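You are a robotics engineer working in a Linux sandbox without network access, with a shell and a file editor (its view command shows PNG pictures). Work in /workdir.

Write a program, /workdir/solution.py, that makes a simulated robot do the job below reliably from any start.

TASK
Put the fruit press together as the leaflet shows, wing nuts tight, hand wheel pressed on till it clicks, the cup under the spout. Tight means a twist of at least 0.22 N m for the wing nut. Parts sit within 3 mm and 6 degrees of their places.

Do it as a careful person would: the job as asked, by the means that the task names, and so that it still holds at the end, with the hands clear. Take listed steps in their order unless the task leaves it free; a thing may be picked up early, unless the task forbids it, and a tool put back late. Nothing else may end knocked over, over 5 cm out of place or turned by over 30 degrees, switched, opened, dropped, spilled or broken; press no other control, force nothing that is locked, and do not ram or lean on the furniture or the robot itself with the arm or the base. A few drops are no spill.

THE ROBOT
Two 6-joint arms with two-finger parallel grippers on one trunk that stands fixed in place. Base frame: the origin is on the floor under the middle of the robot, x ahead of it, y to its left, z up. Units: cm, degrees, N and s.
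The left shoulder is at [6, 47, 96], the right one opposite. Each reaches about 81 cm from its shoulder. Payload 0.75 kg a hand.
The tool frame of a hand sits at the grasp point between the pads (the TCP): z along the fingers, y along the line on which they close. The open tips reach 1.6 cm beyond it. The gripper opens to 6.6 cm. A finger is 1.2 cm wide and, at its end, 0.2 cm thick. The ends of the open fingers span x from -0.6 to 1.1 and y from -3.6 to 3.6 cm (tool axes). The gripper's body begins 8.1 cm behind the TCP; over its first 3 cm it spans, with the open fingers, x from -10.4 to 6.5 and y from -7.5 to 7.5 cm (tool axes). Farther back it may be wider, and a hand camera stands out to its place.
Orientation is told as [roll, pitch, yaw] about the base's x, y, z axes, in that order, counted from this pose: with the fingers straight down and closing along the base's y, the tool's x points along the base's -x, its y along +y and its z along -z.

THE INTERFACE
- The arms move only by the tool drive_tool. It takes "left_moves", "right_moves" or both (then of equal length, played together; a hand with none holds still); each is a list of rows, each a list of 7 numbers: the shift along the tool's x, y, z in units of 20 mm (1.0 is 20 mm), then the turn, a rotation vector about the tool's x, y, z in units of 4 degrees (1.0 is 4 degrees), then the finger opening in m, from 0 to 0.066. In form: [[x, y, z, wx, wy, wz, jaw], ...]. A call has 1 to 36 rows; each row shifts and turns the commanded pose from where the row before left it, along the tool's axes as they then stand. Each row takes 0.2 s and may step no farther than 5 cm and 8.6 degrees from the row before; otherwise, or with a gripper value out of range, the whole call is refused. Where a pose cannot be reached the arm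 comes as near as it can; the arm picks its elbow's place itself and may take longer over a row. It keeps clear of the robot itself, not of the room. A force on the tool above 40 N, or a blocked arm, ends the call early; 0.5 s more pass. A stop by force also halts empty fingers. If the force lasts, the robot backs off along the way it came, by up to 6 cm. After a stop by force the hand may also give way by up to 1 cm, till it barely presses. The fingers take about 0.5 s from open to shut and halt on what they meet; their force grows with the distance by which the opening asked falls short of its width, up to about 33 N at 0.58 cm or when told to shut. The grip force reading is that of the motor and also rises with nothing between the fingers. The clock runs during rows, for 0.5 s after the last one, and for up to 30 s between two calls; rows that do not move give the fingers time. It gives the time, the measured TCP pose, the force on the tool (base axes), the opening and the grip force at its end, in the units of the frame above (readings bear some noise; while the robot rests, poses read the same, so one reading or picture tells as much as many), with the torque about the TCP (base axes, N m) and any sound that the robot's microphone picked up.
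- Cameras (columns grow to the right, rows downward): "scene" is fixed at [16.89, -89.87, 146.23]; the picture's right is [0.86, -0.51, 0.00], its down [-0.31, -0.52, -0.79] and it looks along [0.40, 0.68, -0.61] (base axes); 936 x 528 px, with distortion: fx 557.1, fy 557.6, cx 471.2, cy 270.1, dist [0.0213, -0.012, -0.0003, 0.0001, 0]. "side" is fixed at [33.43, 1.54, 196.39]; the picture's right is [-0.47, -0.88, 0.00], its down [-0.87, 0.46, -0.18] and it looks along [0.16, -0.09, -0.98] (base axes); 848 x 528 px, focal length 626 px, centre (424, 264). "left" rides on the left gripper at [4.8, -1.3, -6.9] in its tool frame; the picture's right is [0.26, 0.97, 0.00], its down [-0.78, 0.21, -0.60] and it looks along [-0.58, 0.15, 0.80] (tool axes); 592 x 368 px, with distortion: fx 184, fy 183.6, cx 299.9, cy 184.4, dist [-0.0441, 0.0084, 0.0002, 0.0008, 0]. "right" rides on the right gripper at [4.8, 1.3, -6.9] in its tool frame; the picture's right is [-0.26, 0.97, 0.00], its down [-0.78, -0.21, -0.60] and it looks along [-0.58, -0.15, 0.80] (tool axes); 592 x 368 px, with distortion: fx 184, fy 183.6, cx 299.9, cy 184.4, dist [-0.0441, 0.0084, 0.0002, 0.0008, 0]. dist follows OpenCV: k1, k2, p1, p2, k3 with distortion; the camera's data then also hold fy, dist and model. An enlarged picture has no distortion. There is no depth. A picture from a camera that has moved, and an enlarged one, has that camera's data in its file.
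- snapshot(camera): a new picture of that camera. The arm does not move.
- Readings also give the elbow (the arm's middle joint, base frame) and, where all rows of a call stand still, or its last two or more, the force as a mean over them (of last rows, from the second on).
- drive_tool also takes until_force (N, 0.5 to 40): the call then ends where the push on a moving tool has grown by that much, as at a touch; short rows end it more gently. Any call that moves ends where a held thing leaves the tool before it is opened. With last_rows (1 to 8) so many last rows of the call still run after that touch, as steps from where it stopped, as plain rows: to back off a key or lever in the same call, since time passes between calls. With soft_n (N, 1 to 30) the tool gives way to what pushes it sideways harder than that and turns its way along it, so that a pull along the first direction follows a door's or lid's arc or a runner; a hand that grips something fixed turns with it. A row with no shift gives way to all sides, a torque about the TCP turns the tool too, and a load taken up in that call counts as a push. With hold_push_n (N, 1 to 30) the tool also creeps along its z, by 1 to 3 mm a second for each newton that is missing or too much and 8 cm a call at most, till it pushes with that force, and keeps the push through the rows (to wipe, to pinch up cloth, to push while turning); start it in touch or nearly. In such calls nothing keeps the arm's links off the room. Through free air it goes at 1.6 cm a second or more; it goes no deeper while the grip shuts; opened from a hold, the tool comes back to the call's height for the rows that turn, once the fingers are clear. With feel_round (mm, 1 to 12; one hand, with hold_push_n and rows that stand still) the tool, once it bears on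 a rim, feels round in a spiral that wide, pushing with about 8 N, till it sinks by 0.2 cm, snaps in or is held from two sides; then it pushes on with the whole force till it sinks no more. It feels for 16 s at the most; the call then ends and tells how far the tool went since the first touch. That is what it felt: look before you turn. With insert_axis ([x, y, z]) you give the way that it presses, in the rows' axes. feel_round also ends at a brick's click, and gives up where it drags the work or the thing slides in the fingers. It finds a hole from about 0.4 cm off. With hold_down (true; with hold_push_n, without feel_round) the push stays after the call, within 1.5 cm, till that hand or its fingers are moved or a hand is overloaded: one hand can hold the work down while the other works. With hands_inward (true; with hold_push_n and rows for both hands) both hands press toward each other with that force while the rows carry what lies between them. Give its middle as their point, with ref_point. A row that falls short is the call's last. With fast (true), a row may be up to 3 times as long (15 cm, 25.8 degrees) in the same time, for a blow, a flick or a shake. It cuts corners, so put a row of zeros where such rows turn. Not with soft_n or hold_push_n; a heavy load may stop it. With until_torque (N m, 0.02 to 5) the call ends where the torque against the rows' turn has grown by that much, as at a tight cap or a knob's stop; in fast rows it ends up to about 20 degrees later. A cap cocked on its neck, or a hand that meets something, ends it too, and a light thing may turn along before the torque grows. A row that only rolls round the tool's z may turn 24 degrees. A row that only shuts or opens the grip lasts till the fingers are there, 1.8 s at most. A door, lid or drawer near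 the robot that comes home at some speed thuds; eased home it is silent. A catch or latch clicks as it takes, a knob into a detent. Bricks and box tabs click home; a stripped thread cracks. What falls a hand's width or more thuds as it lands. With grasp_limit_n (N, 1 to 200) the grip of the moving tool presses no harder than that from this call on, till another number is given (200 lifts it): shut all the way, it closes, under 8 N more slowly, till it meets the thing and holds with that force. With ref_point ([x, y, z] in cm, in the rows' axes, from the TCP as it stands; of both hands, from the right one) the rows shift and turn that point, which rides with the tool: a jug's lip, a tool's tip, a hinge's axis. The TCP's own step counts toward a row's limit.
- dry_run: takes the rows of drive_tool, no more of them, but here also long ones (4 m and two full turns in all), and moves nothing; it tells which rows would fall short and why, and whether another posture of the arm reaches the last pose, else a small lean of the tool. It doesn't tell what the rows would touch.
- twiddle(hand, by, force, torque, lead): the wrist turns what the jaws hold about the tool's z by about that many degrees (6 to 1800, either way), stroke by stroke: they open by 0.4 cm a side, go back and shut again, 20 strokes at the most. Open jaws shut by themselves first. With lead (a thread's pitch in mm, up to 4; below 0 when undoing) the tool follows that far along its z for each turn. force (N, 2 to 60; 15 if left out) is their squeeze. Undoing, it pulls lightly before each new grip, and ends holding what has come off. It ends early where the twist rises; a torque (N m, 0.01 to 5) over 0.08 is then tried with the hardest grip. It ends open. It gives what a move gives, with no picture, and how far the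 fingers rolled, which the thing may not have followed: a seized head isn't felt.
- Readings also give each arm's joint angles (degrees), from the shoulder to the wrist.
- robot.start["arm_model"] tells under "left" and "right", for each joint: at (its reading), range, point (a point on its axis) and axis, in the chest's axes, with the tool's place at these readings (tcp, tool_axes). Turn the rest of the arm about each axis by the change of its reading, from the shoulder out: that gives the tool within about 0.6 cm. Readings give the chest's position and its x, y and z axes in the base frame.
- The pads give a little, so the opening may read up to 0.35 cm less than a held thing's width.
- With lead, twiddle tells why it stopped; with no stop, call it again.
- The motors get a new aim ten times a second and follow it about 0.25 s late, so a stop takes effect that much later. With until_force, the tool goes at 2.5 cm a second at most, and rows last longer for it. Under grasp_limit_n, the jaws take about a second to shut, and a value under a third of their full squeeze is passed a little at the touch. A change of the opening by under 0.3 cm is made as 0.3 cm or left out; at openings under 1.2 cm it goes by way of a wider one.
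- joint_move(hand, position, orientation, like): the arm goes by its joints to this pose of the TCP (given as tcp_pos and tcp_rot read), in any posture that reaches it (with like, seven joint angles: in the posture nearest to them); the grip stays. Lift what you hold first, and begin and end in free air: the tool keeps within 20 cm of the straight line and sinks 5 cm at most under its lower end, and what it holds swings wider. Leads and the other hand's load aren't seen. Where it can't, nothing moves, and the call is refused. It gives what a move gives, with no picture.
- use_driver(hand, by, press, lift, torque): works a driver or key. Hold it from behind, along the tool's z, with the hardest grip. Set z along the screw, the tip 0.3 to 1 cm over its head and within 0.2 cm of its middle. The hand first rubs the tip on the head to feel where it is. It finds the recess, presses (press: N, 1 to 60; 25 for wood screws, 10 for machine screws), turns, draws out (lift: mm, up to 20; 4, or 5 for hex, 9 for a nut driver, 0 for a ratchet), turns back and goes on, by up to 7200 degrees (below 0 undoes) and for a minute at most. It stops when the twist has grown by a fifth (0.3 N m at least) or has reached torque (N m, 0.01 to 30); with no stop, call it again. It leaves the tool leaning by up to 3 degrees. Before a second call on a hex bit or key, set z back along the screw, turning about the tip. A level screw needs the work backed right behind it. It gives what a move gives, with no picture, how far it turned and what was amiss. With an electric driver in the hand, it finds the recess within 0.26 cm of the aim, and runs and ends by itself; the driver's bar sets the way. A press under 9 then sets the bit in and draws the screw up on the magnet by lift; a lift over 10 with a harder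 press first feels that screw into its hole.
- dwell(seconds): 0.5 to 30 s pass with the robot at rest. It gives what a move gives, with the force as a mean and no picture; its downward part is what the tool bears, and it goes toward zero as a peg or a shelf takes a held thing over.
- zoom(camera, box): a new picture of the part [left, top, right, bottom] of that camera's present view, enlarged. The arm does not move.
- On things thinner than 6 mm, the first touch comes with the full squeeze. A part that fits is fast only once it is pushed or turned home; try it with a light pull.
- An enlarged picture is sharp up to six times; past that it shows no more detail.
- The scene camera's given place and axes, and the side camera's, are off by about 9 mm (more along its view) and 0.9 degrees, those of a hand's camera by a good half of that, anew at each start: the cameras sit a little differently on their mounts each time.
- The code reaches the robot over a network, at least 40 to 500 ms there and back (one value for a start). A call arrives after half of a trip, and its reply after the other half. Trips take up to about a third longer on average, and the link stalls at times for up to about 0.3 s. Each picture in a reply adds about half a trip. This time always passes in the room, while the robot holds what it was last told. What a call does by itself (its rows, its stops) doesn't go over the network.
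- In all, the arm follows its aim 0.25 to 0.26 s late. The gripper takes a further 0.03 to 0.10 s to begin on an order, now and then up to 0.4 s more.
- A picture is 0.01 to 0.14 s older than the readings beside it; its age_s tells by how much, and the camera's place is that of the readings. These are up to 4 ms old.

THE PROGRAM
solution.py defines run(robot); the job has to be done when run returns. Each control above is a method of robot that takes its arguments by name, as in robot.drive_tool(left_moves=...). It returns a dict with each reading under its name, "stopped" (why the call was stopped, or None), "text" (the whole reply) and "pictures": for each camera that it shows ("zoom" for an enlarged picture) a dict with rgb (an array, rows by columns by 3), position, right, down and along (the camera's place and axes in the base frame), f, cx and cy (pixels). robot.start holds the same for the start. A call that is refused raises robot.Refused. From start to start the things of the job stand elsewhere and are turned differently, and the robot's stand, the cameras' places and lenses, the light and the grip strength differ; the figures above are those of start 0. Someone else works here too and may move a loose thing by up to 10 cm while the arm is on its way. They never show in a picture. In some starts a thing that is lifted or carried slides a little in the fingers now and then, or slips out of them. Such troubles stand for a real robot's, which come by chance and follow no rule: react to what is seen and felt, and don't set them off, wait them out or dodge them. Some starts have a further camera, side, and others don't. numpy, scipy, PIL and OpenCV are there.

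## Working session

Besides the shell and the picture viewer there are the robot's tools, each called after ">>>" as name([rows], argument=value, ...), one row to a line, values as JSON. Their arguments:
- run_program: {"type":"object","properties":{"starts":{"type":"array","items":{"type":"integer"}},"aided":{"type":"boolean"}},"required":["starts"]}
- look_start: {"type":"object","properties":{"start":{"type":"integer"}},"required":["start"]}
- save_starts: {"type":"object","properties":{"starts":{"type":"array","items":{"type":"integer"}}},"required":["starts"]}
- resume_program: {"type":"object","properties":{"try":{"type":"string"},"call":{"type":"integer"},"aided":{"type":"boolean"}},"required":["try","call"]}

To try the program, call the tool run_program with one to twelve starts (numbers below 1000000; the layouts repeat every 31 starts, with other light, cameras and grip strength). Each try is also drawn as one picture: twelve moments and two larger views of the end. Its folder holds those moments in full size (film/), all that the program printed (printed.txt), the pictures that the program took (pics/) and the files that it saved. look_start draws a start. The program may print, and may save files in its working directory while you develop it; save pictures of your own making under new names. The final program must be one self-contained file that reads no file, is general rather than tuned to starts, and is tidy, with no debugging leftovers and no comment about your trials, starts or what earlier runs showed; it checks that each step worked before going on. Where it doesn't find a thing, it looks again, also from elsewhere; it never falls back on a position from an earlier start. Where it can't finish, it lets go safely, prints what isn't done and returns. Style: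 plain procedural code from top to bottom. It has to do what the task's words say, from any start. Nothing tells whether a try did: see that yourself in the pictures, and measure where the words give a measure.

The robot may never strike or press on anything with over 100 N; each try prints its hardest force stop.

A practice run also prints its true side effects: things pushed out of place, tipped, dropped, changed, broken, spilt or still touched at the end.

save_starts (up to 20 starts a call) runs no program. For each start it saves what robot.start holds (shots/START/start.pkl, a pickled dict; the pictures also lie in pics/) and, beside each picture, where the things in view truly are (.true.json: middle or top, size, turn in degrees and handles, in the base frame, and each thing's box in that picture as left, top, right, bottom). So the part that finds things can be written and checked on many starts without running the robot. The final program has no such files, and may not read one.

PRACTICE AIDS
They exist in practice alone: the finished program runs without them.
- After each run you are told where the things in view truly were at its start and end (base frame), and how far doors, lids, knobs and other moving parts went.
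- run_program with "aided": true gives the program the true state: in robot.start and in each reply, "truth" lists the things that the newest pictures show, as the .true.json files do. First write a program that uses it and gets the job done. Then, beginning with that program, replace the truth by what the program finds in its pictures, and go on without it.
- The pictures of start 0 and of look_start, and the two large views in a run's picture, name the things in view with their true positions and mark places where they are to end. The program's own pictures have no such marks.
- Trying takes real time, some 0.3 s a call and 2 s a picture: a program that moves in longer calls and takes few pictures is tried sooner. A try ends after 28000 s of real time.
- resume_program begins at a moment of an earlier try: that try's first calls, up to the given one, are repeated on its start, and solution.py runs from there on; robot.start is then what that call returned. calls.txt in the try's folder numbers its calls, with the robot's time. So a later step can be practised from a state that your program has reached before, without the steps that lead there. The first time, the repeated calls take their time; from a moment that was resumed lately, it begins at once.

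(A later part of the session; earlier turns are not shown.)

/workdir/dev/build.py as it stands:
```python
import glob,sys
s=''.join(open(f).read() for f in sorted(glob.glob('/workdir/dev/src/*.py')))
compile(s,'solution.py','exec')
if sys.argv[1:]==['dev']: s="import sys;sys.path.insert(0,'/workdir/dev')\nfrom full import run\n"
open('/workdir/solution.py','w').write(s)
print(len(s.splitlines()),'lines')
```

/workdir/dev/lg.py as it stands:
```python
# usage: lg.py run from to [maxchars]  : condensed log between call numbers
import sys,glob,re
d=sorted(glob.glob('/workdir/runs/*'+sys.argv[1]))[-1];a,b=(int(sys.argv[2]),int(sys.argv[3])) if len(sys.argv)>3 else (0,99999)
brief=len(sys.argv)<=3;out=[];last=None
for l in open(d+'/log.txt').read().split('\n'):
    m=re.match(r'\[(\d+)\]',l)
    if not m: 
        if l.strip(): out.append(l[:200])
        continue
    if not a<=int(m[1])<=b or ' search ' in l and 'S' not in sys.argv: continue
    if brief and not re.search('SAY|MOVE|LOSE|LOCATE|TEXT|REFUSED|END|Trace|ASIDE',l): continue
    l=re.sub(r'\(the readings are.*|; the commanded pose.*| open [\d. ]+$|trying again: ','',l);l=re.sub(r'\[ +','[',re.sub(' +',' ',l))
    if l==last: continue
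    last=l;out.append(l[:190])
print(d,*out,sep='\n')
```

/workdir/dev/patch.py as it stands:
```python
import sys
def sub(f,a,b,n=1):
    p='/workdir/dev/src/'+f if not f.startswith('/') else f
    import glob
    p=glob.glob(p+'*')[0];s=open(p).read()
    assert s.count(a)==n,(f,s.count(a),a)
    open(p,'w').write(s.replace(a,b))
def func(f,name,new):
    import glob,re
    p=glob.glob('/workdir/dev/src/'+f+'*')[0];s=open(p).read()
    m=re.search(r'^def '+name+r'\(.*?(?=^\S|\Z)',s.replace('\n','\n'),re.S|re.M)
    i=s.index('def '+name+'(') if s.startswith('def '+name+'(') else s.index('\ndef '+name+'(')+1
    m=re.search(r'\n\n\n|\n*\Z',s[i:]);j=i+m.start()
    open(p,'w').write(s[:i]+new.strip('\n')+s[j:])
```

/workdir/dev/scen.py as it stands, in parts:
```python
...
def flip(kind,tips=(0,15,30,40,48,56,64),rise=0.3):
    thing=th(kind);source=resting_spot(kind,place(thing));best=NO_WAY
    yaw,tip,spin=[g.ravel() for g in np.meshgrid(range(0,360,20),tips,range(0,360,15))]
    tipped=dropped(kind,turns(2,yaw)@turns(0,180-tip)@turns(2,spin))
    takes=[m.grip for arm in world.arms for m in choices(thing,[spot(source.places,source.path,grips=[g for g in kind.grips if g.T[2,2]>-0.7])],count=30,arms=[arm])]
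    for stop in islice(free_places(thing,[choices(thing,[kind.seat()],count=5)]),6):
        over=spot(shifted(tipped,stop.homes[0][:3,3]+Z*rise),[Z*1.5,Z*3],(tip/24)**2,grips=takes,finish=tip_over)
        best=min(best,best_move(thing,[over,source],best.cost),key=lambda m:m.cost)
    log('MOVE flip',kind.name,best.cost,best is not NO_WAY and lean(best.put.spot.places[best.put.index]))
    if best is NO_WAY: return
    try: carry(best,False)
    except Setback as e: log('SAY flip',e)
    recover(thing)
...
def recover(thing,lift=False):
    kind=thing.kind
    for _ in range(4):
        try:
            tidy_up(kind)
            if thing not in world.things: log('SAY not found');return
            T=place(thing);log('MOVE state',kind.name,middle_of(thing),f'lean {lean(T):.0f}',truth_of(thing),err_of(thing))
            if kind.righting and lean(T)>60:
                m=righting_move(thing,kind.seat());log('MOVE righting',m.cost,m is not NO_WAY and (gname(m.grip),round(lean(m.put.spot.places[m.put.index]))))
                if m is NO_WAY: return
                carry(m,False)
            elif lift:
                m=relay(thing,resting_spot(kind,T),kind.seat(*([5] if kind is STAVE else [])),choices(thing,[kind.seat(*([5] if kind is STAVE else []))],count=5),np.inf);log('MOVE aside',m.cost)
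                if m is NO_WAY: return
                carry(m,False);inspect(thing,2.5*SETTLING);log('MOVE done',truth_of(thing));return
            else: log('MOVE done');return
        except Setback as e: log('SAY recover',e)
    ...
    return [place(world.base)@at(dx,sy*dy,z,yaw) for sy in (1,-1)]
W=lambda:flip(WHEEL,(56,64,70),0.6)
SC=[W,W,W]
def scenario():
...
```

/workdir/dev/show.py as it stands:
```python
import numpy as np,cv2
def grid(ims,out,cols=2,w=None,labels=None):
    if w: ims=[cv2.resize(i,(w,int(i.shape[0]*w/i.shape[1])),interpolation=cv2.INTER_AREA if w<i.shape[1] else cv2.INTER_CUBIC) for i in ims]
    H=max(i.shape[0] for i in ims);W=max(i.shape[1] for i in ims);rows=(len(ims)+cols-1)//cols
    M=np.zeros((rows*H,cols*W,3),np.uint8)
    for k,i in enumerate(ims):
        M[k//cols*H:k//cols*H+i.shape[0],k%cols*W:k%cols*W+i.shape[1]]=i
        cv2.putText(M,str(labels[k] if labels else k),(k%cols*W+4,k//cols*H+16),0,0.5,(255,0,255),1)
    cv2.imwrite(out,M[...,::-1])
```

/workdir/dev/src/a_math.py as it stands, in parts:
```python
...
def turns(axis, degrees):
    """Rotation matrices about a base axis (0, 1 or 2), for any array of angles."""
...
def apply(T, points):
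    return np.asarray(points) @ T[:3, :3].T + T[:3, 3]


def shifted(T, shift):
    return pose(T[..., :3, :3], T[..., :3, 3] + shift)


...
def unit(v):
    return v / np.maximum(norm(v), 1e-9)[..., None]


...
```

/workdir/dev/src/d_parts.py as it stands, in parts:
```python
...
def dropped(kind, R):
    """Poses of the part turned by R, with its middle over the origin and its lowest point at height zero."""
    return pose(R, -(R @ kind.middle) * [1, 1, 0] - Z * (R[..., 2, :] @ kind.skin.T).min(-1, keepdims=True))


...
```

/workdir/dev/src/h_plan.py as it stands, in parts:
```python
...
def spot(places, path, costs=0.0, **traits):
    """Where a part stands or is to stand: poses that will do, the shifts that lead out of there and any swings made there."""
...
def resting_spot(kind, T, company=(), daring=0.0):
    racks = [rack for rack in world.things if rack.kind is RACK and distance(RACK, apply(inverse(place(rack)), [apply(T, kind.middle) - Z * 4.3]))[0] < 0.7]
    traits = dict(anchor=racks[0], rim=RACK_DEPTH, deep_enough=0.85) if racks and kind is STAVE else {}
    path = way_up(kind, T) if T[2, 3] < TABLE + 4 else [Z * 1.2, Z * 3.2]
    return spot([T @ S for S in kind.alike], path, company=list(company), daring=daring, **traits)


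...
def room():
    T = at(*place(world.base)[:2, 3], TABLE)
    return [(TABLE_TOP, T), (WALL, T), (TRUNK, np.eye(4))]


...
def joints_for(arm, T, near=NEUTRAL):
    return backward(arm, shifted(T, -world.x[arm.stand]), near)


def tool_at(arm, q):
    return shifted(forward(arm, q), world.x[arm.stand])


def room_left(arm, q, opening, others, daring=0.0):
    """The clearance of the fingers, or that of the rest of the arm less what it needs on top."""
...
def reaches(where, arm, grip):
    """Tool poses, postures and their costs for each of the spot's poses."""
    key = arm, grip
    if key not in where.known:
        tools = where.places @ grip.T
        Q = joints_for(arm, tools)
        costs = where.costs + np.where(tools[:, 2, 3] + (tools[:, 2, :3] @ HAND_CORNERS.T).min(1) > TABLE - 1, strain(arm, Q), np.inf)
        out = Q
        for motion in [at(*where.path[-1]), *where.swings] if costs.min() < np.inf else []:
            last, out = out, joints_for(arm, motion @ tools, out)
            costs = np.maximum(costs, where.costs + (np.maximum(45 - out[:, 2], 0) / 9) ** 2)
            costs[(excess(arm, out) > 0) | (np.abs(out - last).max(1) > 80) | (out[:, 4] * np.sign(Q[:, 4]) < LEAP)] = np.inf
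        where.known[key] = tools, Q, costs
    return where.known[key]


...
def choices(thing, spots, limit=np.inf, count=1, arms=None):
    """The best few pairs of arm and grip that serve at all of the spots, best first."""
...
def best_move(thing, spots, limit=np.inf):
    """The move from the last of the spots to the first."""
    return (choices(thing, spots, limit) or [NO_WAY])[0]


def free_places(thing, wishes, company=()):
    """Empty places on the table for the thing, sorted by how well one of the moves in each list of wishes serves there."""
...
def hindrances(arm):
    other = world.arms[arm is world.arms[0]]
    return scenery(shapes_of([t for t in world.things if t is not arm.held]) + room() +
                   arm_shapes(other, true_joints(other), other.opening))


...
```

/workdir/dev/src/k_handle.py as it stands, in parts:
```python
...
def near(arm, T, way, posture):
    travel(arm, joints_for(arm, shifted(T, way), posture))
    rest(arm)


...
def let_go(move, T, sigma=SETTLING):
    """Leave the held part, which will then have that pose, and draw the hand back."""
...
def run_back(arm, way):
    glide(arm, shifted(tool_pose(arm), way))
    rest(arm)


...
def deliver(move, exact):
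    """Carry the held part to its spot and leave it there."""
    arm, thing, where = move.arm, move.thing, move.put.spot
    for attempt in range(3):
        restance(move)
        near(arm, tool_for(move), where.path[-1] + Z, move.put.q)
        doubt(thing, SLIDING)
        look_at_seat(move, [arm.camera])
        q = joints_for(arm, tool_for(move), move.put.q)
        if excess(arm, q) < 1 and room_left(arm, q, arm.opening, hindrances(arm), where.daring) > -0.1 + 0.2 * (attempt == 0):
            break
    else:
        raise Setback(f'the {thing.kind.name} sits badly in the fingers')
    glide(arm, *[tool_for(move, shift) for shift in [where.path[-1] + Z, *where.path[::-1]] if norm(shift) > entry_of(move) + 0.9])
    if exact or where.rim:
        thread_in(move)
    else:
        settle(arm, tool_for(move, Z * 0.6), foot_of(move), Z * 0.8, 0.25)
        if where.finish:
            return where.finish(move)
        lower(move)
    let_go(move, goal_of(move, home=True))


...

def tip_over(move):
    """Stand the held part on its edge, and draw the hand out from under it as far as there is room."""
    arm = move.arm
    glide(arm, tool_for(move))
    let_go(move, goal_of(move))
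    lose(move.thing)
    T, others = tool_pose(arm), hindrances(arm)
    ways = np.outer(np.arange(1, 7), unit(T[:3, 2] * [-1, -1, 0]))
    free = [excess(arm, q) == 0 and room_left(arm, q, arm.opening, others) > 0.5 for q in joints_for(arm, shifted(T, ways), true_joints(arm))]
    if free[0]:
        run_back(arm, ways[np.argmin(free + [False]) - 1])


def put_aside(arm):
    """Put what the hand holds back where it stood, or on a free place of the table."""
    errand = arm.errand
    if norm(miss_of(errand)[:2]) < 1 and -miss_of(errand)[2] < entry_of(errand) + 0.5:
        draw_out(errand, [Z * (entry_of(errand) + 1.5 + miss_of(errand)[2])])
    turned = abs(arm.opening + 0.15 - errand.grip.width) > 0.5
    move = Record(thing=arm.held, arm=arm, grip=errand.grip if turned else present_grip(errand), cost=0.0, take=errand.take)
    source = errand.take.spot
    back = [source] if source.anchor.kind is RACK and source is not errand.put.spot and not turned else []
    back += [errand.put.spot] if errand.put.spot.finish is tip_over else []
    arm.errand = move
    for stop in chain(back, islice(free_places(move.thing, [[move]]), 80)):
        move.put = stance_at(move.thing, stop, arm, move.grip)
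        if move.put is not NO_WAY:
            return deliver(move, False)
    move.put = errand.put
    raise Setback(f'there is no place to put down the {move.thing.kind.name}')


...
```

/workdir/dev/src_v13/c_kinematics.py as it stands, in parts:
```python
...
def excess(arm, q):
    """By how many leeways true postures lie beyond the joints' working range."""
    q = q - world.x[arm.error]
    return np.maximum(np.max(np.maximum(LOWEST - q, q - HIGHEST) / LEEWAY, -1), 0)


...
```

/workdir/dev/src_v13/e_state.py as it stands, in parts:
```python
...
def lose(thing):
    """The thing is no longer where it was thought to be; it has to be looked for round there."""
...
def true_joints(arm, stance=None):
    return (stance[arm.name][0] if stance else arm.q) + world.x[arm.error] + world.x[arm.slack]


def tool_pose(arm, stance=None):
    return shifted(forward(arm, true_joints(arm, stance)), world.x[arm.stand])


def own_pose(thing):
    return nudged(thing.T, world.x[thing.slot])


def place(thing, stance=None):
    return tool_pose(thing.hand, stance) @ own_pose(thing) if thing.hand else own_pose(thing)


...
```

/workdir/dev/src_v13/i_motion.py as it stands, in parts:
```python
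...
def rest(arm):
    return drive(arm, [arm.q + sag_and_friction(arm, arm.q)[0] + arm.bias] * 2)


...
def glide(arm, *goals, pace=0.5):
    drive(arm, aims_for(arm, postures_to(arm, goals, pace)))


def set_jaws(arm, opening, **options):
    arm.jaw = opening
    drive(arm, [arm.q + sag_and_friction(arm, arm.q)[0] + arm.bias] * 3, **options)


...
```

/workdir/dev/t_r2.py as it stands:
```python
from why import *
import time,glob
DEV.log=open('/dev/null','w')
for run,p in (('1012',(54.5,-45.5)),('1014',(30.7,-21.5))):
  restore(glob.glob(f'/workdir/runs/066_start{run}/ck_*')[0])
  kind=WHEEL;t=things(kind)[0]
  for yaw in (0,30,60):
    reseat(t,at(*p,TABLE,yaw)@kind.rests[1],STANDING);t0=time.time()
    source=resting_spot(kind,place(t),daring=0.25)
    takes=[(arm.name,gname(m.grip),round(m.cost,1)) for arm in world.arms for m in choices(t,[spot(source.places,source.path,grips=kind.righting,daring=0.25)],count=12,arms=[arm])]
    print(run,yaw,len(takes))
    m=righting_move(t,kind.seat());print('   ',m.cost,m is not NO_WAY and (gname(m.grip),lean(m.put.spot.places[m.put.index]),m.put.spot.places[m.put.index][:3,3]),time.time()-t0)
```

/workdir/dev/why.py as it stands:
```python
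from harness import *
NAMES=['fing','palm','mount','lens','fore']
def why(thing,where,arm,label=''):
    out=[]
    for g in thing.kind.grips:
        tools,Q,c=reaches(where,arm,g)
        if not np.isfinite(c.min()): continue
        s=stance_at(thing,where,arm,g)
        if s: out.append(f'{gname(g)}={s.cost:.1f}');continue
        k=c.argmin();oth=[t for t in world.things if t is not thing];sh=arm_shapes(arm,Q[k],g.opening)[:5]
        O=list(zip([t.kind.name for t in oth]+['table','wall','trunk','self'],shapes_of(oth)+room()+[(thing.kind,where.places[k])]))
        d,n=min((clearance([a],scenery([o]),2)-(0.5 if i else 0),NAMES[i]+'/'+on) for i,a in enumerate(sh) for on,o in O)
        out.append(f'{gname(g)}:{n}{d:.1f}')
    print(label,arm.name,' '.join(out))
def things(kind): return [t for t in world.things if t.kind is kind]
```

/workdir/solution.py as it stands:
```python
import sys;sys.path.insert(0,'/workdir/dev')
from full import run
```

```bash
cd /workdir/dev; for s in 1012 1014 1019; do python lg.py 067_start$s 44 999; done; python - <<'E'
import cv2,glob
from show import grid
ims=[];lab=[]
for s,n in ((1012,12),(1014,4),(1019,4)):
    for f in sorted(glob.glob(f'/workdir/runs/067_start{s}/pics/*zoom.png'))[-n:]:
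        ims.append(cv2.imread(f)[...,::-1]);lab.append(f'{s} {f[-12:]}')
grid(ims,'/workdir/pics/m.jpg',5,380,lab)
E
```

```text
/workdir/runs/067_start1012
[55] held 2.5 [0.01 0.05 -0.01 -0.14 0.2 -0.03]
[61] seat look True right doubt [-0.26 -0.07 -0.03] 
[69] LOSE wheel [56.57 -36.93 79.13]
[76] misfit right wheel 350 q0.11 s1.7 [0.05 -0.81 -0.23 -0.55 0. -1.93]
[76] misfit side wheel 350 q0.38 s0.2 [-0.01 0.01 0.01 -0.01 0.02 -0.24]
[78] misfit right wheel 350 q0.13 s2.3 [0.69 -0.88 -0.04 -0.25 -0.39 3.15]
[78] misfit side wheel 350 q0.40 s0.2 [0.01 -0.03 0.01 -0. 0.02 0.68]
[84] LOCATE wheel True [55.7 -42.78 76.43]
[84] MOVE state wheel [55.7 -42.77 75.22] lean 180 
[84] MOVE righting 17.99 ('138', 64)
[94] held 2.63 [-0.19 -0.08 0.31 0.43 -0.42 0.17]
[96] misfit right wheel 331 q0.42 s3.3 [0. 0.21 0.15 8.13 0.33 1.12]
[98] misfit side wheel 350 q0.34 s1.7 [-0.08 0.06 0.14 2.91 -0.1 1.86]
[103] seat look True right doubt [-0.07 -0.01 0.01] 
[106] misfit right base 316 q0.43 s1.4 [0.1 -0.01 0.17 0.12 -0.18 -0.11]
[106] misfit right wheel 345 q0.44 s1.0 [-0.04 -0.11 0.03 0.14 -0.25 0.19]
[108] seat look True right scene side doubt [-0.04 0.01 0.02] 
[111] seat look True right doubt [-0.05 -0.02 0.01] 
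[111] SAY recover the wheel sits badly in the fingers
[111] PUT ASIDE
[111] SAY recover there is no place to put down the wheel
[111] PUT ASIDE
[111] SAY recover there is no place to put down the wheel
[111] PUT ASIDE
[111] SAY recover there is no place to put down the wheel
[111] END real 332 cpu 100
/workdir/runs/067_start1014
[44] misfit left sleeve 43 q0.44 s0.2 [0. 0. -0. 0. 0. 0.05]
[48] base [50.13 -0.04 73.96] 0 
[48] leaflet [71.92 -0.45 74. ] 0 
[48] rack [45.81 29.89 73.98] 93 
[48] stave [46.18 19.52 74.8 ] 93 
[48] stave [45.88 24.71 74.81] 93 
[48] stave [45.58 29.9 74.81] 93 
[48] stave [45.27 35.1 74.82] 93 
[48] stave [44.97 40.29 74.82] 93 
[48] rack [46.2 -30.05 74. ] 90 
[48] stave [46.08 -40.47 74.79] 90 
[48] stave [46.07 -35.27 74.8 ] 90 
[48] stave [46.05 -30.07 74.8 ] 90 
[48] stave [46.03 -24.87 74.81] 90 
[48] stave [46.01 -19.67 74.81] 90 
[48] yoke [58.07 41.88 74.01] 101 
[48] wheel [34.95 -29.11 73.99] -60 
[48] hoop [59.61 -25.95 73.98] 19 
[48] strainer [30.27 50.58 74.04] 92 
[48] cup [35.59 12.28 74.01] -147 
[48] sleeve [53.6 20.95 74.01] -56 
[48] sleeve [62.8 -10.6 74.02] -71 
[48] nut [37.66 -13.3 74.84] 16 
[48] nut [38.19 19.52 74.83] -90 
[48] lost []
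[48] == CHECKPOINT 1 survey real 180 cpu 72 mem 332
[48] MOVE flip wheel 11.5 110.0
[59] held 2.46 [0.07 -0.05 -0.01 0.33 0.17 0.04]
[64] seat look True right doubt [-0.25 -0.05 -0. ] 
[67] seat look True right doubt [-0.26 -0.04 -0. ] 
[70] seat look True right doubt [-0.26 -0.04 -0. ] 
[70] SAY flip the wheel sits badly in the fingers
[70] PUT ASIDE
[74] seat look True right doubt [-0.25 -0.08 -0.15] 
[78] lower True [-0.22 0.18 0.05] [-4.7, -0.4, 5.7]
[84] MOVE state wheel [60.62 -44. 75.22] lean 0 
[84] MOVE done
[84] END real 268 cpu 81
/workdir/runs/067_start1019
[44] misfit left sleeve 60 q0.32 s0.2 [-0.01 -0. 0. -0. -0. 0.01]
[44] misfit left sleeve 85 q0.25 s0.2 [-0. -0. -0. 0. -0. -0.]
[48] base [55.64 -9.91 74. ] 1 
[48] leaflet [76.13 2.45 74. ] -7 
[48] rack [51.81 -40. 73.99] 90 
[48] stave [51.53 -50.63 74.79] 90 
[48] stave [51.52 -45.43 74.8 ] 90 
[48] stave [51.51 -40.23 74.8 ] 90 
[48] stave [51.5 -35.03 74.8 ] 90 
[48] stave [51.49 -29.83 74.81] 90 
[48] rack [51.54 22.58 73.98] -77 
[48] stave [49.21 32.61 74.79] -78 
[48] stave [50.33 27.53 74.79] -78 
[48] stave [51.44 22.45 74.79] -78 
[48] stave [52.56 17.38 74.79] -78 
[48] stave [53.68 12.3 74.79] -78 
[48] yoke [64.82 7.46 74.01] -86 
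[48] wheel [39.75 -56.49 74. ] 77 
[48] hoop [75.1 -38.85 73.97] -110 
[48] strainer [37.94 35.99 74.01] 55 
[48] cup [32.88 -13.2 74.01] -6 
[48] sleeve [40.64 1.25 73.99] -4 
[48] sleeve [55.82 -58.18 74.01] -67 
[48] nut [34.63 15.92 74.84] 127 
[48] nut [66.62 -22.62 74.85] 143 
[48] lost []
[48] == CHECKPOINT 1 survey real 174 cpu 72 mem 334
[48] MOVE flip wheel 9.63 116.0
[59] held 2.48 [-0.11 -0.14 -0.11 0.56 0.17 0.19]
[65] seat look True right doubt [-0.08 -0. 0.01] 
[73] LOSE wheel [38.85 -35.17 79.04]
[83] LOCATE wheel True [35.84 -34.06 74. ]
[83] MOVE state wheel [35.84 -34.07 75.22] lean 0 
[83] MOVE done
[83] END real 252 cpu 80
```

View /workdir/pics/m.jpg

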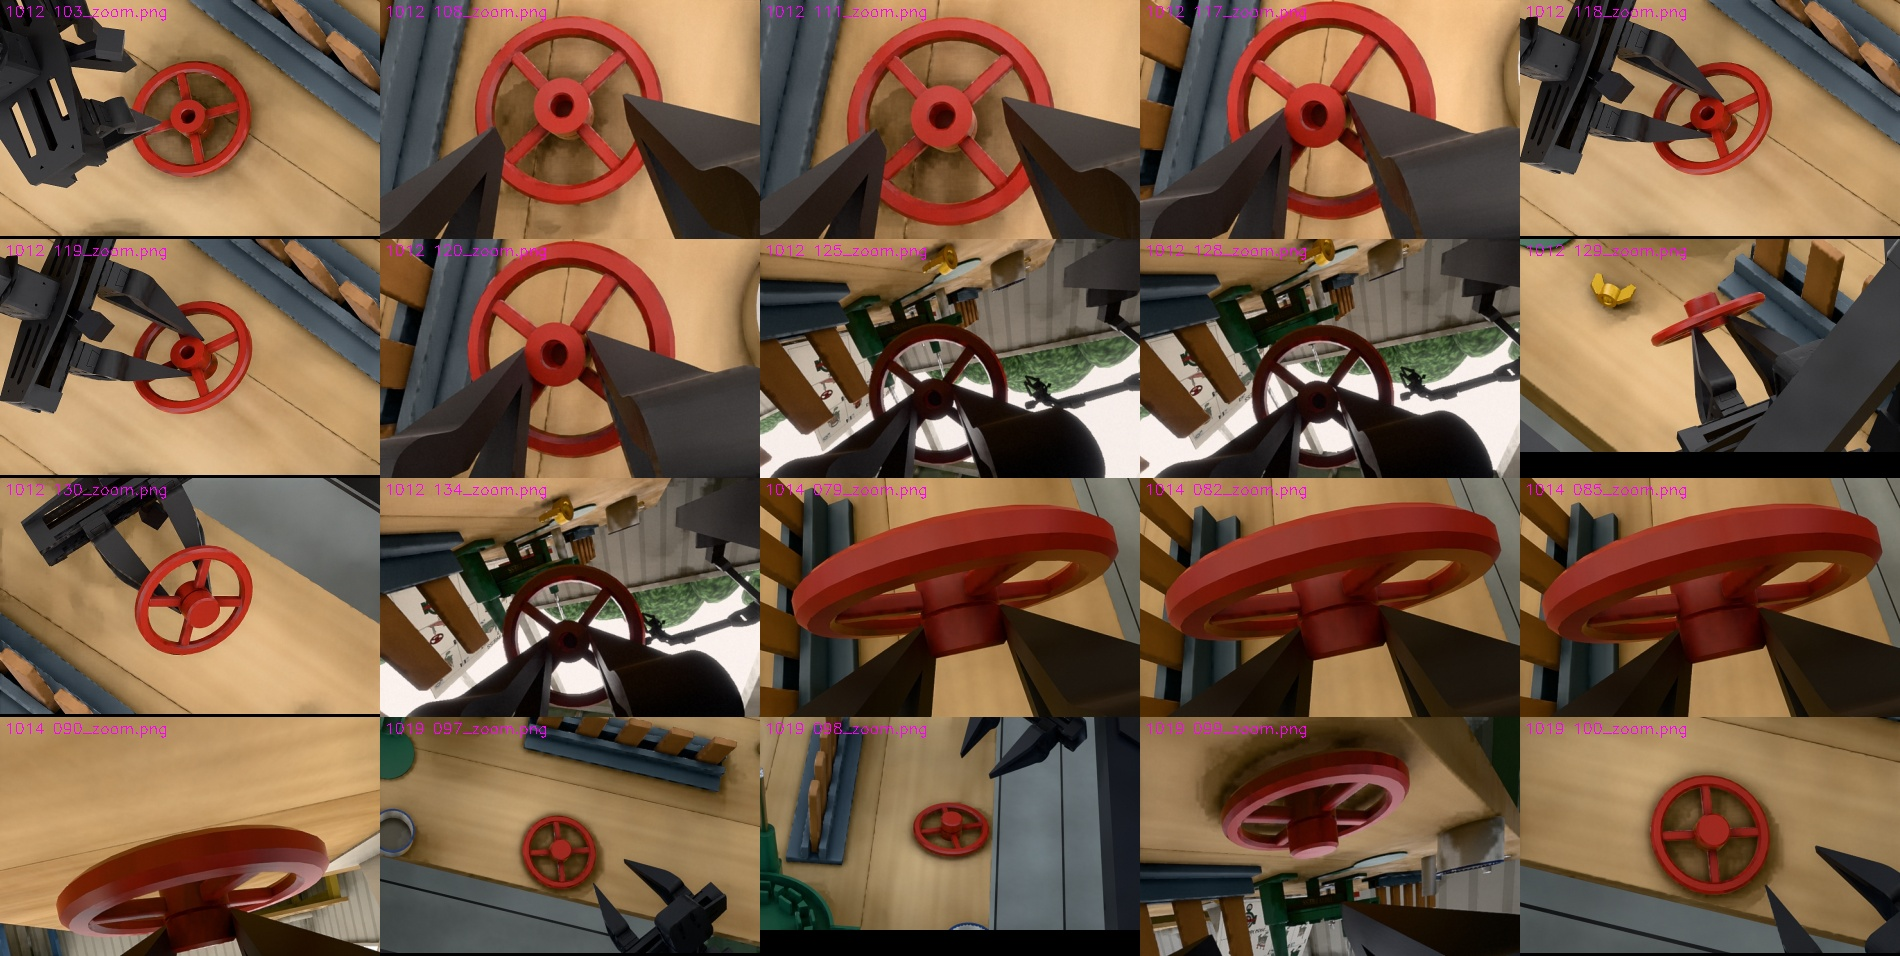

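```bash
cd /workdir/dev; cat > p40.py <<'E'
from patch import *
sub('h_',"@ HAND_CORNERS.T).min(1) > TABLE - 1,","@ HAND_CORNERS.T).min(1) > TABLE + 0.3,")
func('h_','righting_move','''
def tipping_spot(kind, stop, most, grips=None):
    """A spot from which a part falls onto the table close below it, leaning as little as may be and by no more than that."""
    yaw, tip, spin = [g.ravel() for g in np.meshgrid(range(0, 360, 20), np.linspace(0, most, 9), range(0, 360, 15))]
    tipped = dropped(kind, turns(2, yaw) @ turns(0, tip) @ turns(2, spin))
    return spot(shifted(tipped, stop.homes[0][:3, 3] + Z), [Z * 1.5, Z * 3], (tip / 18) ** 2, grips=grips, daring=0.5, finish=tip_over)


def righting_move(thing, target):
    """A move that lets an overturned part go tipped so far toward upright that it falls onto its foot."""
    source, best = resting_spot(thing.kind, place(thing), daring=0.25), NO_WAY
    source.grips = thing.kind.righting
    takes = list({move.grip: None for arm in world.arms for move in choices(thing, [source], count=50, arms=[arm])})
    for stop in islice(free_places(thing, [choices(thing, [target], count=5)]), 12) if takes else []:
        best = min(best, best_move(thing, [tipping_spot(thing.kind, stop, 72, takes), source], best.cost), key=lambda move: move.cost)
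    return best
''')
func('k_','tip_over','''
def tip_over(move):
    """Let the held part go just over the table, and draw the hand out from under it as far as there is room."""
    arm, tool = move.arm, shifted(tool_at(move.arm, move.put.q), Z * 0.5)
    near(arm, tool, Z * 3, move.put.q)
    glide(arm, tool)
    let_go(move, place(move.thing))
    lose(move.thing)
    T, others = tool_pose(arm), hindrances(arm)
    ways = np.outer(np.arange(1, 7), unit(T[:3, 2] * [-1, -1, 0]))
    free = [excess(arm, q) == 0 and room_left(arm, q, arm.opening, others) > 0.5 for q in joints_for(arm, shifted(T, ways), true_joints(arm))]
    if free[0]:
        run_back(arm, ways[np.argmin(free + [False]) - 1])
''')
sub('k_',"""    arm, thing, where = move.arm, move.thing, move.put.spot
    for attempt in range(3):
""","""    arm, thing, where = move.arm, move.thing, move.put.spot
    if where.finish is tip_over:
        return tip_over(move)
    for attempt in range(3):
""")
sub('k_','''    """Put what the hand holds back where it stood, or on a free place of the table."""''','''    """Put what the hand holds back where it stood, or on a free place of the table: upright if the grip allows."""''')
sub('k_',"""    back += [errand.put.spot] if errand.put.spot.finish is tip_over else []
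    arm.errand = move
    for stop in chain(back, islice(free_places(move.thing, [[move]]), 80)):
""","""    anyhow = (tipping_spot(move.thing.kind, stop, 180) for stop in islice(free_places(move.thing, []), 30))
    arm.errand = move
    for stop in chain(back, islice(free_places(move.thing, [[move]]), 80), anyhow):
""")
E
python p40.py; grep -n "def unit" -A3 src/a_math.py;  timeout 550 python t_r2.py; sed -i 's/,(56,64,70),0.6)/,(56,64),1.0)/' scen.py; grep -n "W=" scen.py
```

```text
96:def unit(v):
97-    return v / np.maximum(norm(v), 1e-9)[..., None]
98-
99-
1012 0 12
    14.793385844375576 ('138', np.float64(63.0), array([ 56.61, -45.02,  78.72])) 5.248706340789795
1012 30 12
    14.79503101077151 ('138', np.float64(63.0), array([ 56.61, -45.02,  78.71])) 3.9429373741149902
1012 60 12
    14.80261013988726 ('138', np.float64(63.0), array([ 56.61, -45.02,  78.72])) 5.805185079574585
1014 0 13
    13.939855457328322 ('138', np.float64(63.0), array([ 63.74, -44.19,  78.72])) 5.198261022567749
1014 30 14
    13.749254085332044 ('138', np.float64(63.0), array([ 63.74, -44.19,  78.72])) 5.367686748504639
1014 60 14
    13.940273098414709 ('138', np.float64(63.0), array([ 63.74, -44.19,  78.71])) 5.210948467254639
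47:W=lambda:flip(WHEEL,(56,64),1.0)
```

```bash
cd /workdir/dev; sed -i 's/,(56,64),1.0)/,(48,56,64,70),1.0)/; s/(tip\/24)\*\*2,grips=takes/(tip\/12)**2,daring=0.3,grips=takes/' scen.py; grep -n "W=\|daring" scen.py; rm -rf /tmp/scen; mkdir /tmp/scen; python build.py dev
```

```text
9:        over=spot(shifted(tipped,stop.homes[0][:3,3]+Z*rise),[Z*1.5,Z*3],(tip/12)**2,daring=0.3,grips=takes,finish=tip_over)
47:W=lambda:flip(WHEEL,(48,56,64,70),1.0)
2 lines
```

>>> run_program(starts=[1012,1014,1019], aided=true)

```text
start 1012: the program ran to its end; ended at 406 s after 215 calls; force stops 0; side effects: none; picture: runs/068_start1012/film.png
truly, at the start (base frame, cm): oak stave middle [47.7, 34.1, 79.3], turned -92.0 degrees; oak stave middle [47.5, 28.9, 79.3], turned -92.0 degrees; oak stave middle [47.3, 23.7, 79.3], turned -92.0 degrees; oak stave middle [47.2, 18.5, 79.3], turned -92.0 degrees; oak stave middle [47.0, 13.3, 79.3], turned -92.0 degrees; oak stave middle [45.5, -28.4, 79.3], turned -93.0 degrees; oak stave middle [45.2, -33.6, 79.3], turned -93.0 degrees; oak stave middle [44.9, -38.8, 79.3], turned -93.0 degrees; oak stave middle [44.7, -44.0, 79.3], turned -93.0 degrees; oak stave middle [44.4, -49.1, 79.3], turned -93.0 degrees; post sleeve middle [44.6, -1.5, 77.0], turned -97.0 degrees; post sleeve middle [54.5, -23.0, 77.0], turned 30.0 degrees; strainer disc middle [33.4, 29.4, 75.5], turned 124.0 degrees; basket hoop middle [71.2, -37.7, 74.7], turned 133.0 degrees; press yoke middle [59.7, 9.4, 79.3], turned 94.0 degrees; enamel juice cup middle [32.2, -0.7, 75.9], turned -2.0 degrees
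truly, at the end (base frame, cm): oak stave middle [47.7, 34.1, 79.3], turned -92.0 degrees; oak stave middle [47.5, 28.9, 79.3], turned -92.0 degrees; oak stave middle [47.3, 23.7, 79.3], turned -92.0 degrees; oak stave middle [47.2, 18.5, 79.3], turned -92.0 degrees; oak stave middle [47.0, 13.3, 79.3], turned -92.0 degrees; oak stave middle [45.5, -28.4, 79.3], turned -93.0 degrees; oak stave middle [45.2, -33.6, 79.3], turned -93.0 degrees; oak stave middle [45.0, -38.8, 79.3], turned -93.0 degrees; oak stave middle [44.7, -44.0, 79.3], turned -93.0 degrees; oak stave middle [44.4, -49.1, 79.3], turned -93.0 degrees; post sleeve middle [44.6, -1.5, 77.0], turned -97.0 degrees; post sleeve middle [54.5, -23.0, 77.0], turned 30.0 degrees; strainer disc middle [33.4, 29.4, 75.5], turned 124.0 degrees; basket hoop middle [71.2, -37.7, 74.7], turned 133.0 degrees; press yoke middle [59.7, 9.4, 79.3], turned 94.0 degrees; enamel juice cup middle [32.2, -0.7, 75.9], turned -2.0 degrees

start 1014: the program ran to its end; ended at 181 s after 104 calls; force stops 0; side effects: none; picture: runs/068_start1014/film.png
truly, at the start (base frame, cm): oak stave middle [45.2, 40.3, 79.3], turned -87.0 degrees; oak stave middle [45.5, 35.1, 79.3], turned -87.0 degrees; oak stave middle [45.8, 29.9, 79.3], turned -87.0 degrees; oak stave middle [46.0, 24.8, 79.3], turned -87.0 degrees; oak stave middle [46.3, 19.6, 79.3], turned -87.0 degrees; oak stave middle [46.0, -19.6, 79.3], turned -90.0 degrees; oak stave middle [46.0, -24.8, 79.3], turned -90.0 degrees; oak stave middle [46.0, -30.0, 79.3], turned -90.0 degrees; oak stave middle [46.0, -35.2, 79.3], turned -90.0 degrees; oak stave middle [46.0, -40.4, 79.3], turned -90.0 degrees; post sleeve middle [53.5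, 21.0, 77.0], turned 60.0 degrees; post sleeve middle [62.7, -10.6, 77.0], turned 109.0 degrees; strainer disc middle [30.2, 50.6, 75.5], turned 35.0 degrees; basket hoop middle [59.5, -25.9, 74.7], turned 9.0 degrees; press yoke middle [58.0, 41.9, 79.3], turned 101.0 degrees; enamel juice cup middle [35.5, 12.4, 75.9], turned -19.0 degrees
truly, at the end (base frame, cm): oak stave middle [45.2, 40.3, 79.3], turned -87.0 degrees; oak stave middle [45.5, 35.1, 79.3], turned -87.0 degrees; oak stave middle [45.8, 29.9, 79.3], turned -87.0 degrees; oak stave middle [46.0, 24.8, 79.3], turned -87.0 degrees; oak stave middle [46.3, 19.6, 79.3], turned -87.0 degrees; oak stave middle [46.0, -19.6, 79.3], turned -90.0 degrees; oak stave middle [46.0, -24.8, 79.3], turned -90.0 degrees; oak stave middle [46.0, -30.0, 79.3], turned -90.0 degrees; oak stave middle [46.0, -35.2, 79.3], turned -90.0 degrees; oak stave middle [46.0, -40.4, 79.3], turned -90.0 degrees; post sleeve middle [53.5, 21.0, 77.0], turned 60.0 degrees; post sleeve middle [62.7, -10.6, 77.0], turned 109.0 degrees; strainer disc middle [30.2, 50.6, 75.5], turned 35.0 degrees; basket hoop middle [59.5, -25.9, 74.7], turned 9.0 degrees; press yoke middle [58.0, 41.9, 79.3], turned 101.0 degrees; enamel juice cup middle [35.5, 12.4, 75.9], turned -19.0 degrees

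start 1019: the program ran to its end; ended at 239 s after 138 calls; force stops 0; side effects: none; picture: runs/068_start1019/film.png
truly, at the start (base frame, cm): oak stave middle [48.9, 32.7, 79.3], turned -78.0 degrees; oak stave middle [50.0, 27.6, 79.3], turned -78.0 degrees; oak stave middle [51.1, 22.5, 79.3], turned -78.0 degrees; oak stave middle [52.2, 17.4, 79.3], turned -78.0 degrees; oak stave middle [53.4, 12.4, 79.3], turned -78.0 degrees; oak stave middle [51.0, -29.6, 79.3], turned -90.0 degrees; oak stave middle [51.0, -34.8, 79.3], turned -90.0 degrees; oak stave middle [51.0, -40.0, 79.3], turned -90.0 degrees; oak stave middle [51.0, -45.2, 79.3], turned -90.0 degrees; oak stave middle [51.0, -50.4, 79.3], turned -90.0 degrees; post sleeve middle [40.1, 1.2, 77.0], turned -147.0 degrees; post sleeve middle [54.9, -58.2, 77.0], turned 118.0 degrees; strainer disc middle [37.6, 35.9, 75.5], turned -117.0 degrees; basket hoop middle [74.3, -39.1, 74.7], turned 103.0 degrees; press yoke middle [64.3, 7.3, 79.3], turned -86.0 degrees; enamel juice cup middle [32.2, -13.1, 75.9], turned 125.0 degrees
truly, at the end (base frame, cm): oak stave middle [48.9, 32.7, 79.3], turned -78.0 degrees; oak stave middle [50.0, 27.6, 79.3], turned -78.0 degrees; oak stave middle [51.1, 22.5, 79.3], turned -78.0 degrees; oak stave middle [52.2, 17.4, 79.3], turned -78.0 degrees; oak stave middle [53.4, 12.4, 79.3], turned -78.0 degrees; oak stave middle [51.0, -29.6, 79.3], turned -90.0 degrees; oak stave middle [51.1, -34.8, 79.3], turned -90.0 degrees; oak stave middle [51.5, -38.8, 79.5], turned -88.0 degrees; oak stave middle [51.5, -45.3, 79.3], turned -90.0 degrees; oak stave middle [51.1, -50.4, 79.3], turned -90.0 degrees; post sleeve middle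 [40.1, 1.2, 77.0], turned -147.0 degrees; post sleeve middle [54.9, -58.2, 77.0], turned 118.0 degrees; strainer disc middle [37.6, 35.9, 75.5], turned -117.0 degrees; basket hoop middle [74.3, -39.1, 74.7], turned 103.0 degrees; press yoke middle [64.3, 7.3, 79.3], turned -86.0 degrees; enamel juice cup middle [32.2, -13.1, 75.9], turned 125.0 degrees
```

```bash
cd /workdir/dev; for s in 1012 1014 1019; do python lg.py 068_start$s; done; python - <<'E'
import cv2,glob
from show import grid
ims=[];lab=[]
for s,n in ((1012,4),(1014,8),(1019,8)):
    for f in sorted(glob.glob(f'/workdir/runs/068_start{s}/pics/*zoom.png'))[-n:]:
        ims.append(cv2.imread(f)[...,::-1]);lab.append(f'{s} {f[-12:]}')
grid(ims,'/workdir/pics/m.jpg',5,380,lab)
E
```

```text
/workdir/runs/068_start1012
[0] MOVE scenario 0
[43] MOVE flip wheel 36.98 110.0
[65] LOSE wheel [56.71 -42.69 80.19]
[72] LOCATE wheel True [56.3 -47.29 76.43]
[72] MOVE state wheel [56.3 -47.29 75.22] lean 180 
[72] MOVE righting 14.46 ('138', 63)
[99] LOSE wheel [32.94 -33.56 79.45]
[109] LOCATE wheel True [38.48 -26.96 76.46]
[109] MOVE state wheel [38.48 -26.96 75.24] lean 180 
[109] MOVE righting 14.52 ('138', 63)
[137] LOSE wheel [32.8 -33.71 79.44]
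[147] LOCATE wheel True [35.41 -26.04 76.44]
[147] MOVE state wheel [35.41 -26.04 75.23] lean 180 
[147] MOVE righting 14.89 ('138', 63)
[180] LOSE wheel [33.02 -33.06 80.11]
[190] LOCATE wheel True [38.58 -25.18 76.43]
[190] MOVE state wheel [38.58 -25.18 75.22] lean 180 
[190] MOVE righting 14.53 ('138', 63)
[213] LOSE wheel [33.09 -33.11 78.54]
[215] END real 536 cpu 129
/workdir/runs/068_start1014
[0] MOVE scenario 2
[79] PEER LOCATE nut True [48.83 6.98 74.84]
[79] MOVE flip wheel 36.88 110.0
[95] TEXT drive_tool stopped in row 7 (right hand): the held thing left the tool
[95] LOSE wheel [34.54 -25.88 89.79]
[95] SAY flip the wheel slipped out of the fingers
[104] LOCATE wheel True [34.15 -20.64 74. ]
[104] MOVE state wheel [34.15 -20.65 75.22] lean 0 
[104] MOVE done
[104] END real 257 cpu 79
/workdir/runs/068_start1019
[0] MOVE scenario 1
[49] MOVE flip wheel 36.36 110.0
[69] LOSE wheel [38.33 -42.98 80.41]
[77] LOCATE wheel True [41. -38.78 76.43]
[77] MOVE state wheel [41. -38.78 75.22] lean 180 
[77] MOVE righting 14.26 ('138', 63)
[96] LOSE wheel [40.99 -38.8 76.43]
[96] SAY recover the fingers missed the wheel
[101] LOCATE wheel True [41.25 -39.69 76.43]
[101] MOVE state wheel [41.26 -39.69 75.22] lean 180 
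[101] MOVE righting 14.02 ('138', 63)
[123] LOSE wheel [38.21 -26.68 79.99]
[138] LOCATE wheel True [43.82 -35.02 74. ]
[138] MOVE state wheel [43.82 -35.02 75.21] lean 0 
[138] MOVE done
[138] END real 347 cpu 97
```

View /workdir/pics/m.jpg

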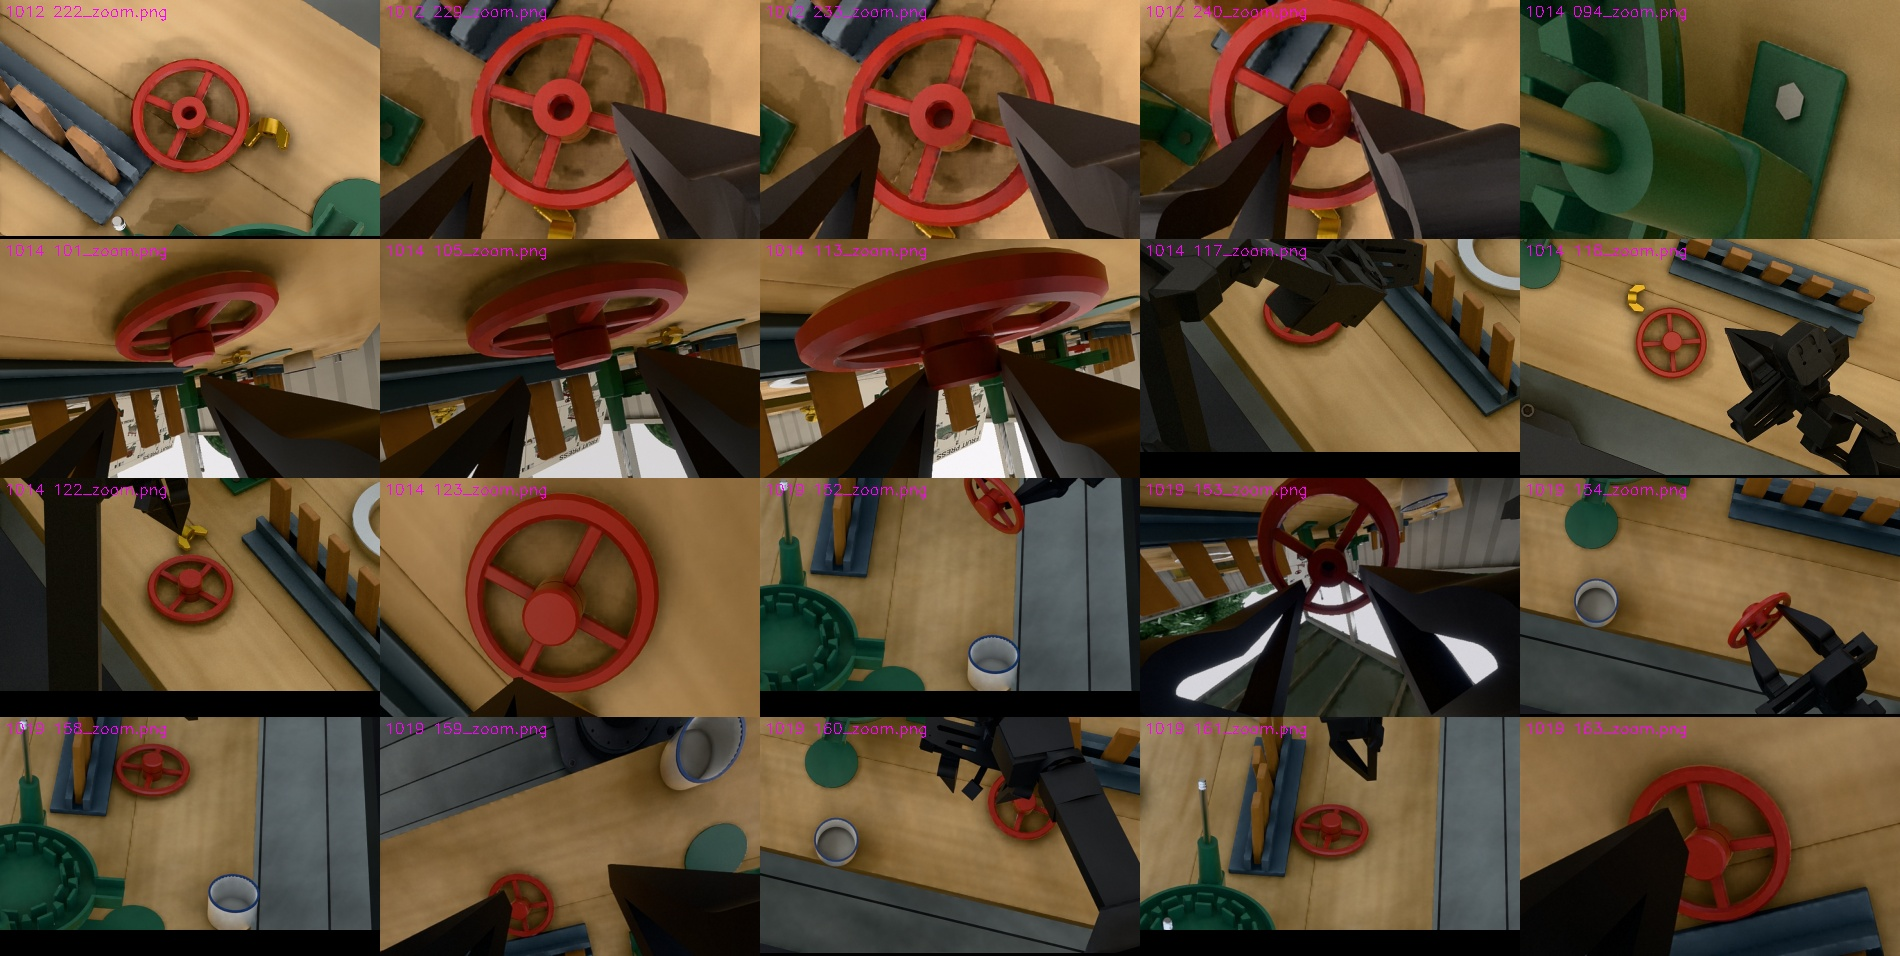

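```bash
cd /workdir/dev; cat > p41.py <<'E'
from patch import *
func('h_','tipping_spot','''
def tipping_spot(kind, stop, most, grips=None):
    """A spot at which a part stands on its edge, leaning as little as may be and by no more than that."""
    yaw, tip, spin = [g.ravel() for g in np.meshgrid(range(0, 360, 20), np.linspace(0, most, 13), range(0, 360, 15))]
    tipped, place_on_table = dropped(kind, turns(2, yaw) @ turns(0, tip) @ turns(2, spin)), stop.homes[0][:3, 3]
    brink = max(place(world.base)[0, 3] - 8 - place_on_table[0], 0)
    return spot(shifted(tipped, place_on_table + Z * 0.3), [Z * 1.5, Z * 3], (tip / 18) ** 2 + brink, grips=grips, daring=0.5, finish=tip_over)
''')
sub('h_',"islice(free_places(thing, [choices(thing, [target], count=5)]), 12) if takes else []:\n        best = min(best, best_move(thing, [tipping","islice(free_places(thing, [choices(thing, [target], count=5)]), 20) if takes else []:\n        best = min(best, best_move(thing, [tipping")
func('k_','tip_over','''
def tip_over(move):
    """Stand the held part on its edge, ease the grip and draw the hand out from under it as far as there is room."""
    arm, thing, tool = move.arm, move.thing, tool_at(move.arm, move.put.q)
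    tool = shifted(tool, Z * max(TABLE - apply(tool @ own_pose(thing), thing.kind.skin)[:, 2].min(), -0.1))
    near(arm, tool, Z * 3, move.put.q)
    glide(arm, tool)
    lose(thing)
    set_jaws(arm, min(arm.opening + 0.7, 6.6))
    others, ways = hindrances(arm), np.outer(np.arange(1, 13), unit(tool[:3, 2] * [-1, -1, 0]) + Z * 0.05)
    free = [excess(arm, q) == 0 and room_left(arm, q, arm.opening, others, 0.5) > 0 for q in joints_for(arm, shifted(tool, ways), move.put.q)]
    if free[0]:
        glide(arm, shifted(tool, ways[np.argmin(free + [False]) - 1]), pace=4)
    rest(arm)
''')
E
python p41.py; timeout 550 python t_r2.py;  rm -rf /tmp/scen; mkdir /tmp/scen; sed -i 's/^SC=\[W,W,W\]/SC=[W,W,W,W,lambda:flip(STRAINER,(15,30,40,48,56,64),0.3)]/; s/,(48,56,64,70),1.0)/,(48,56,64,70),0.4)/; s/for _ in range(4):/for _ in range(3):/' scen.py; python build.py dev
```

```text
1012 0 12
    16.189667848415336 ('138', np.float64(66.0), array([ 56.6 , -45.04,  78.14])) 7.8871612548828125
1012 30 12
    16.191991536681904 ('138', np.float64(66.0), array([ 56.6 , -45.04,  78.14])) 8.877217769622803
1012 60 12
    16.198892143927022 ('138', np.float64(66.0), array([ 56.6 , -45.04,  78.14])) 9.31977128982544
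1014 0 13
    15.117697983506712 ('138', np.float64(66.0), array([ 63.71, -44.19,  78.14])) 8.954493522644043
1014 30 14
    14.928155802892249 ('138', np.float64(66.0), array([ 63.71, -44.19,  78.14])) 9.816724300384521
1014 60 14
    15.122491067872676 ('138', np.float64(66.0), array([ 63.71, -44.19,  78.14])) 10.36599063873291
2 lines
```

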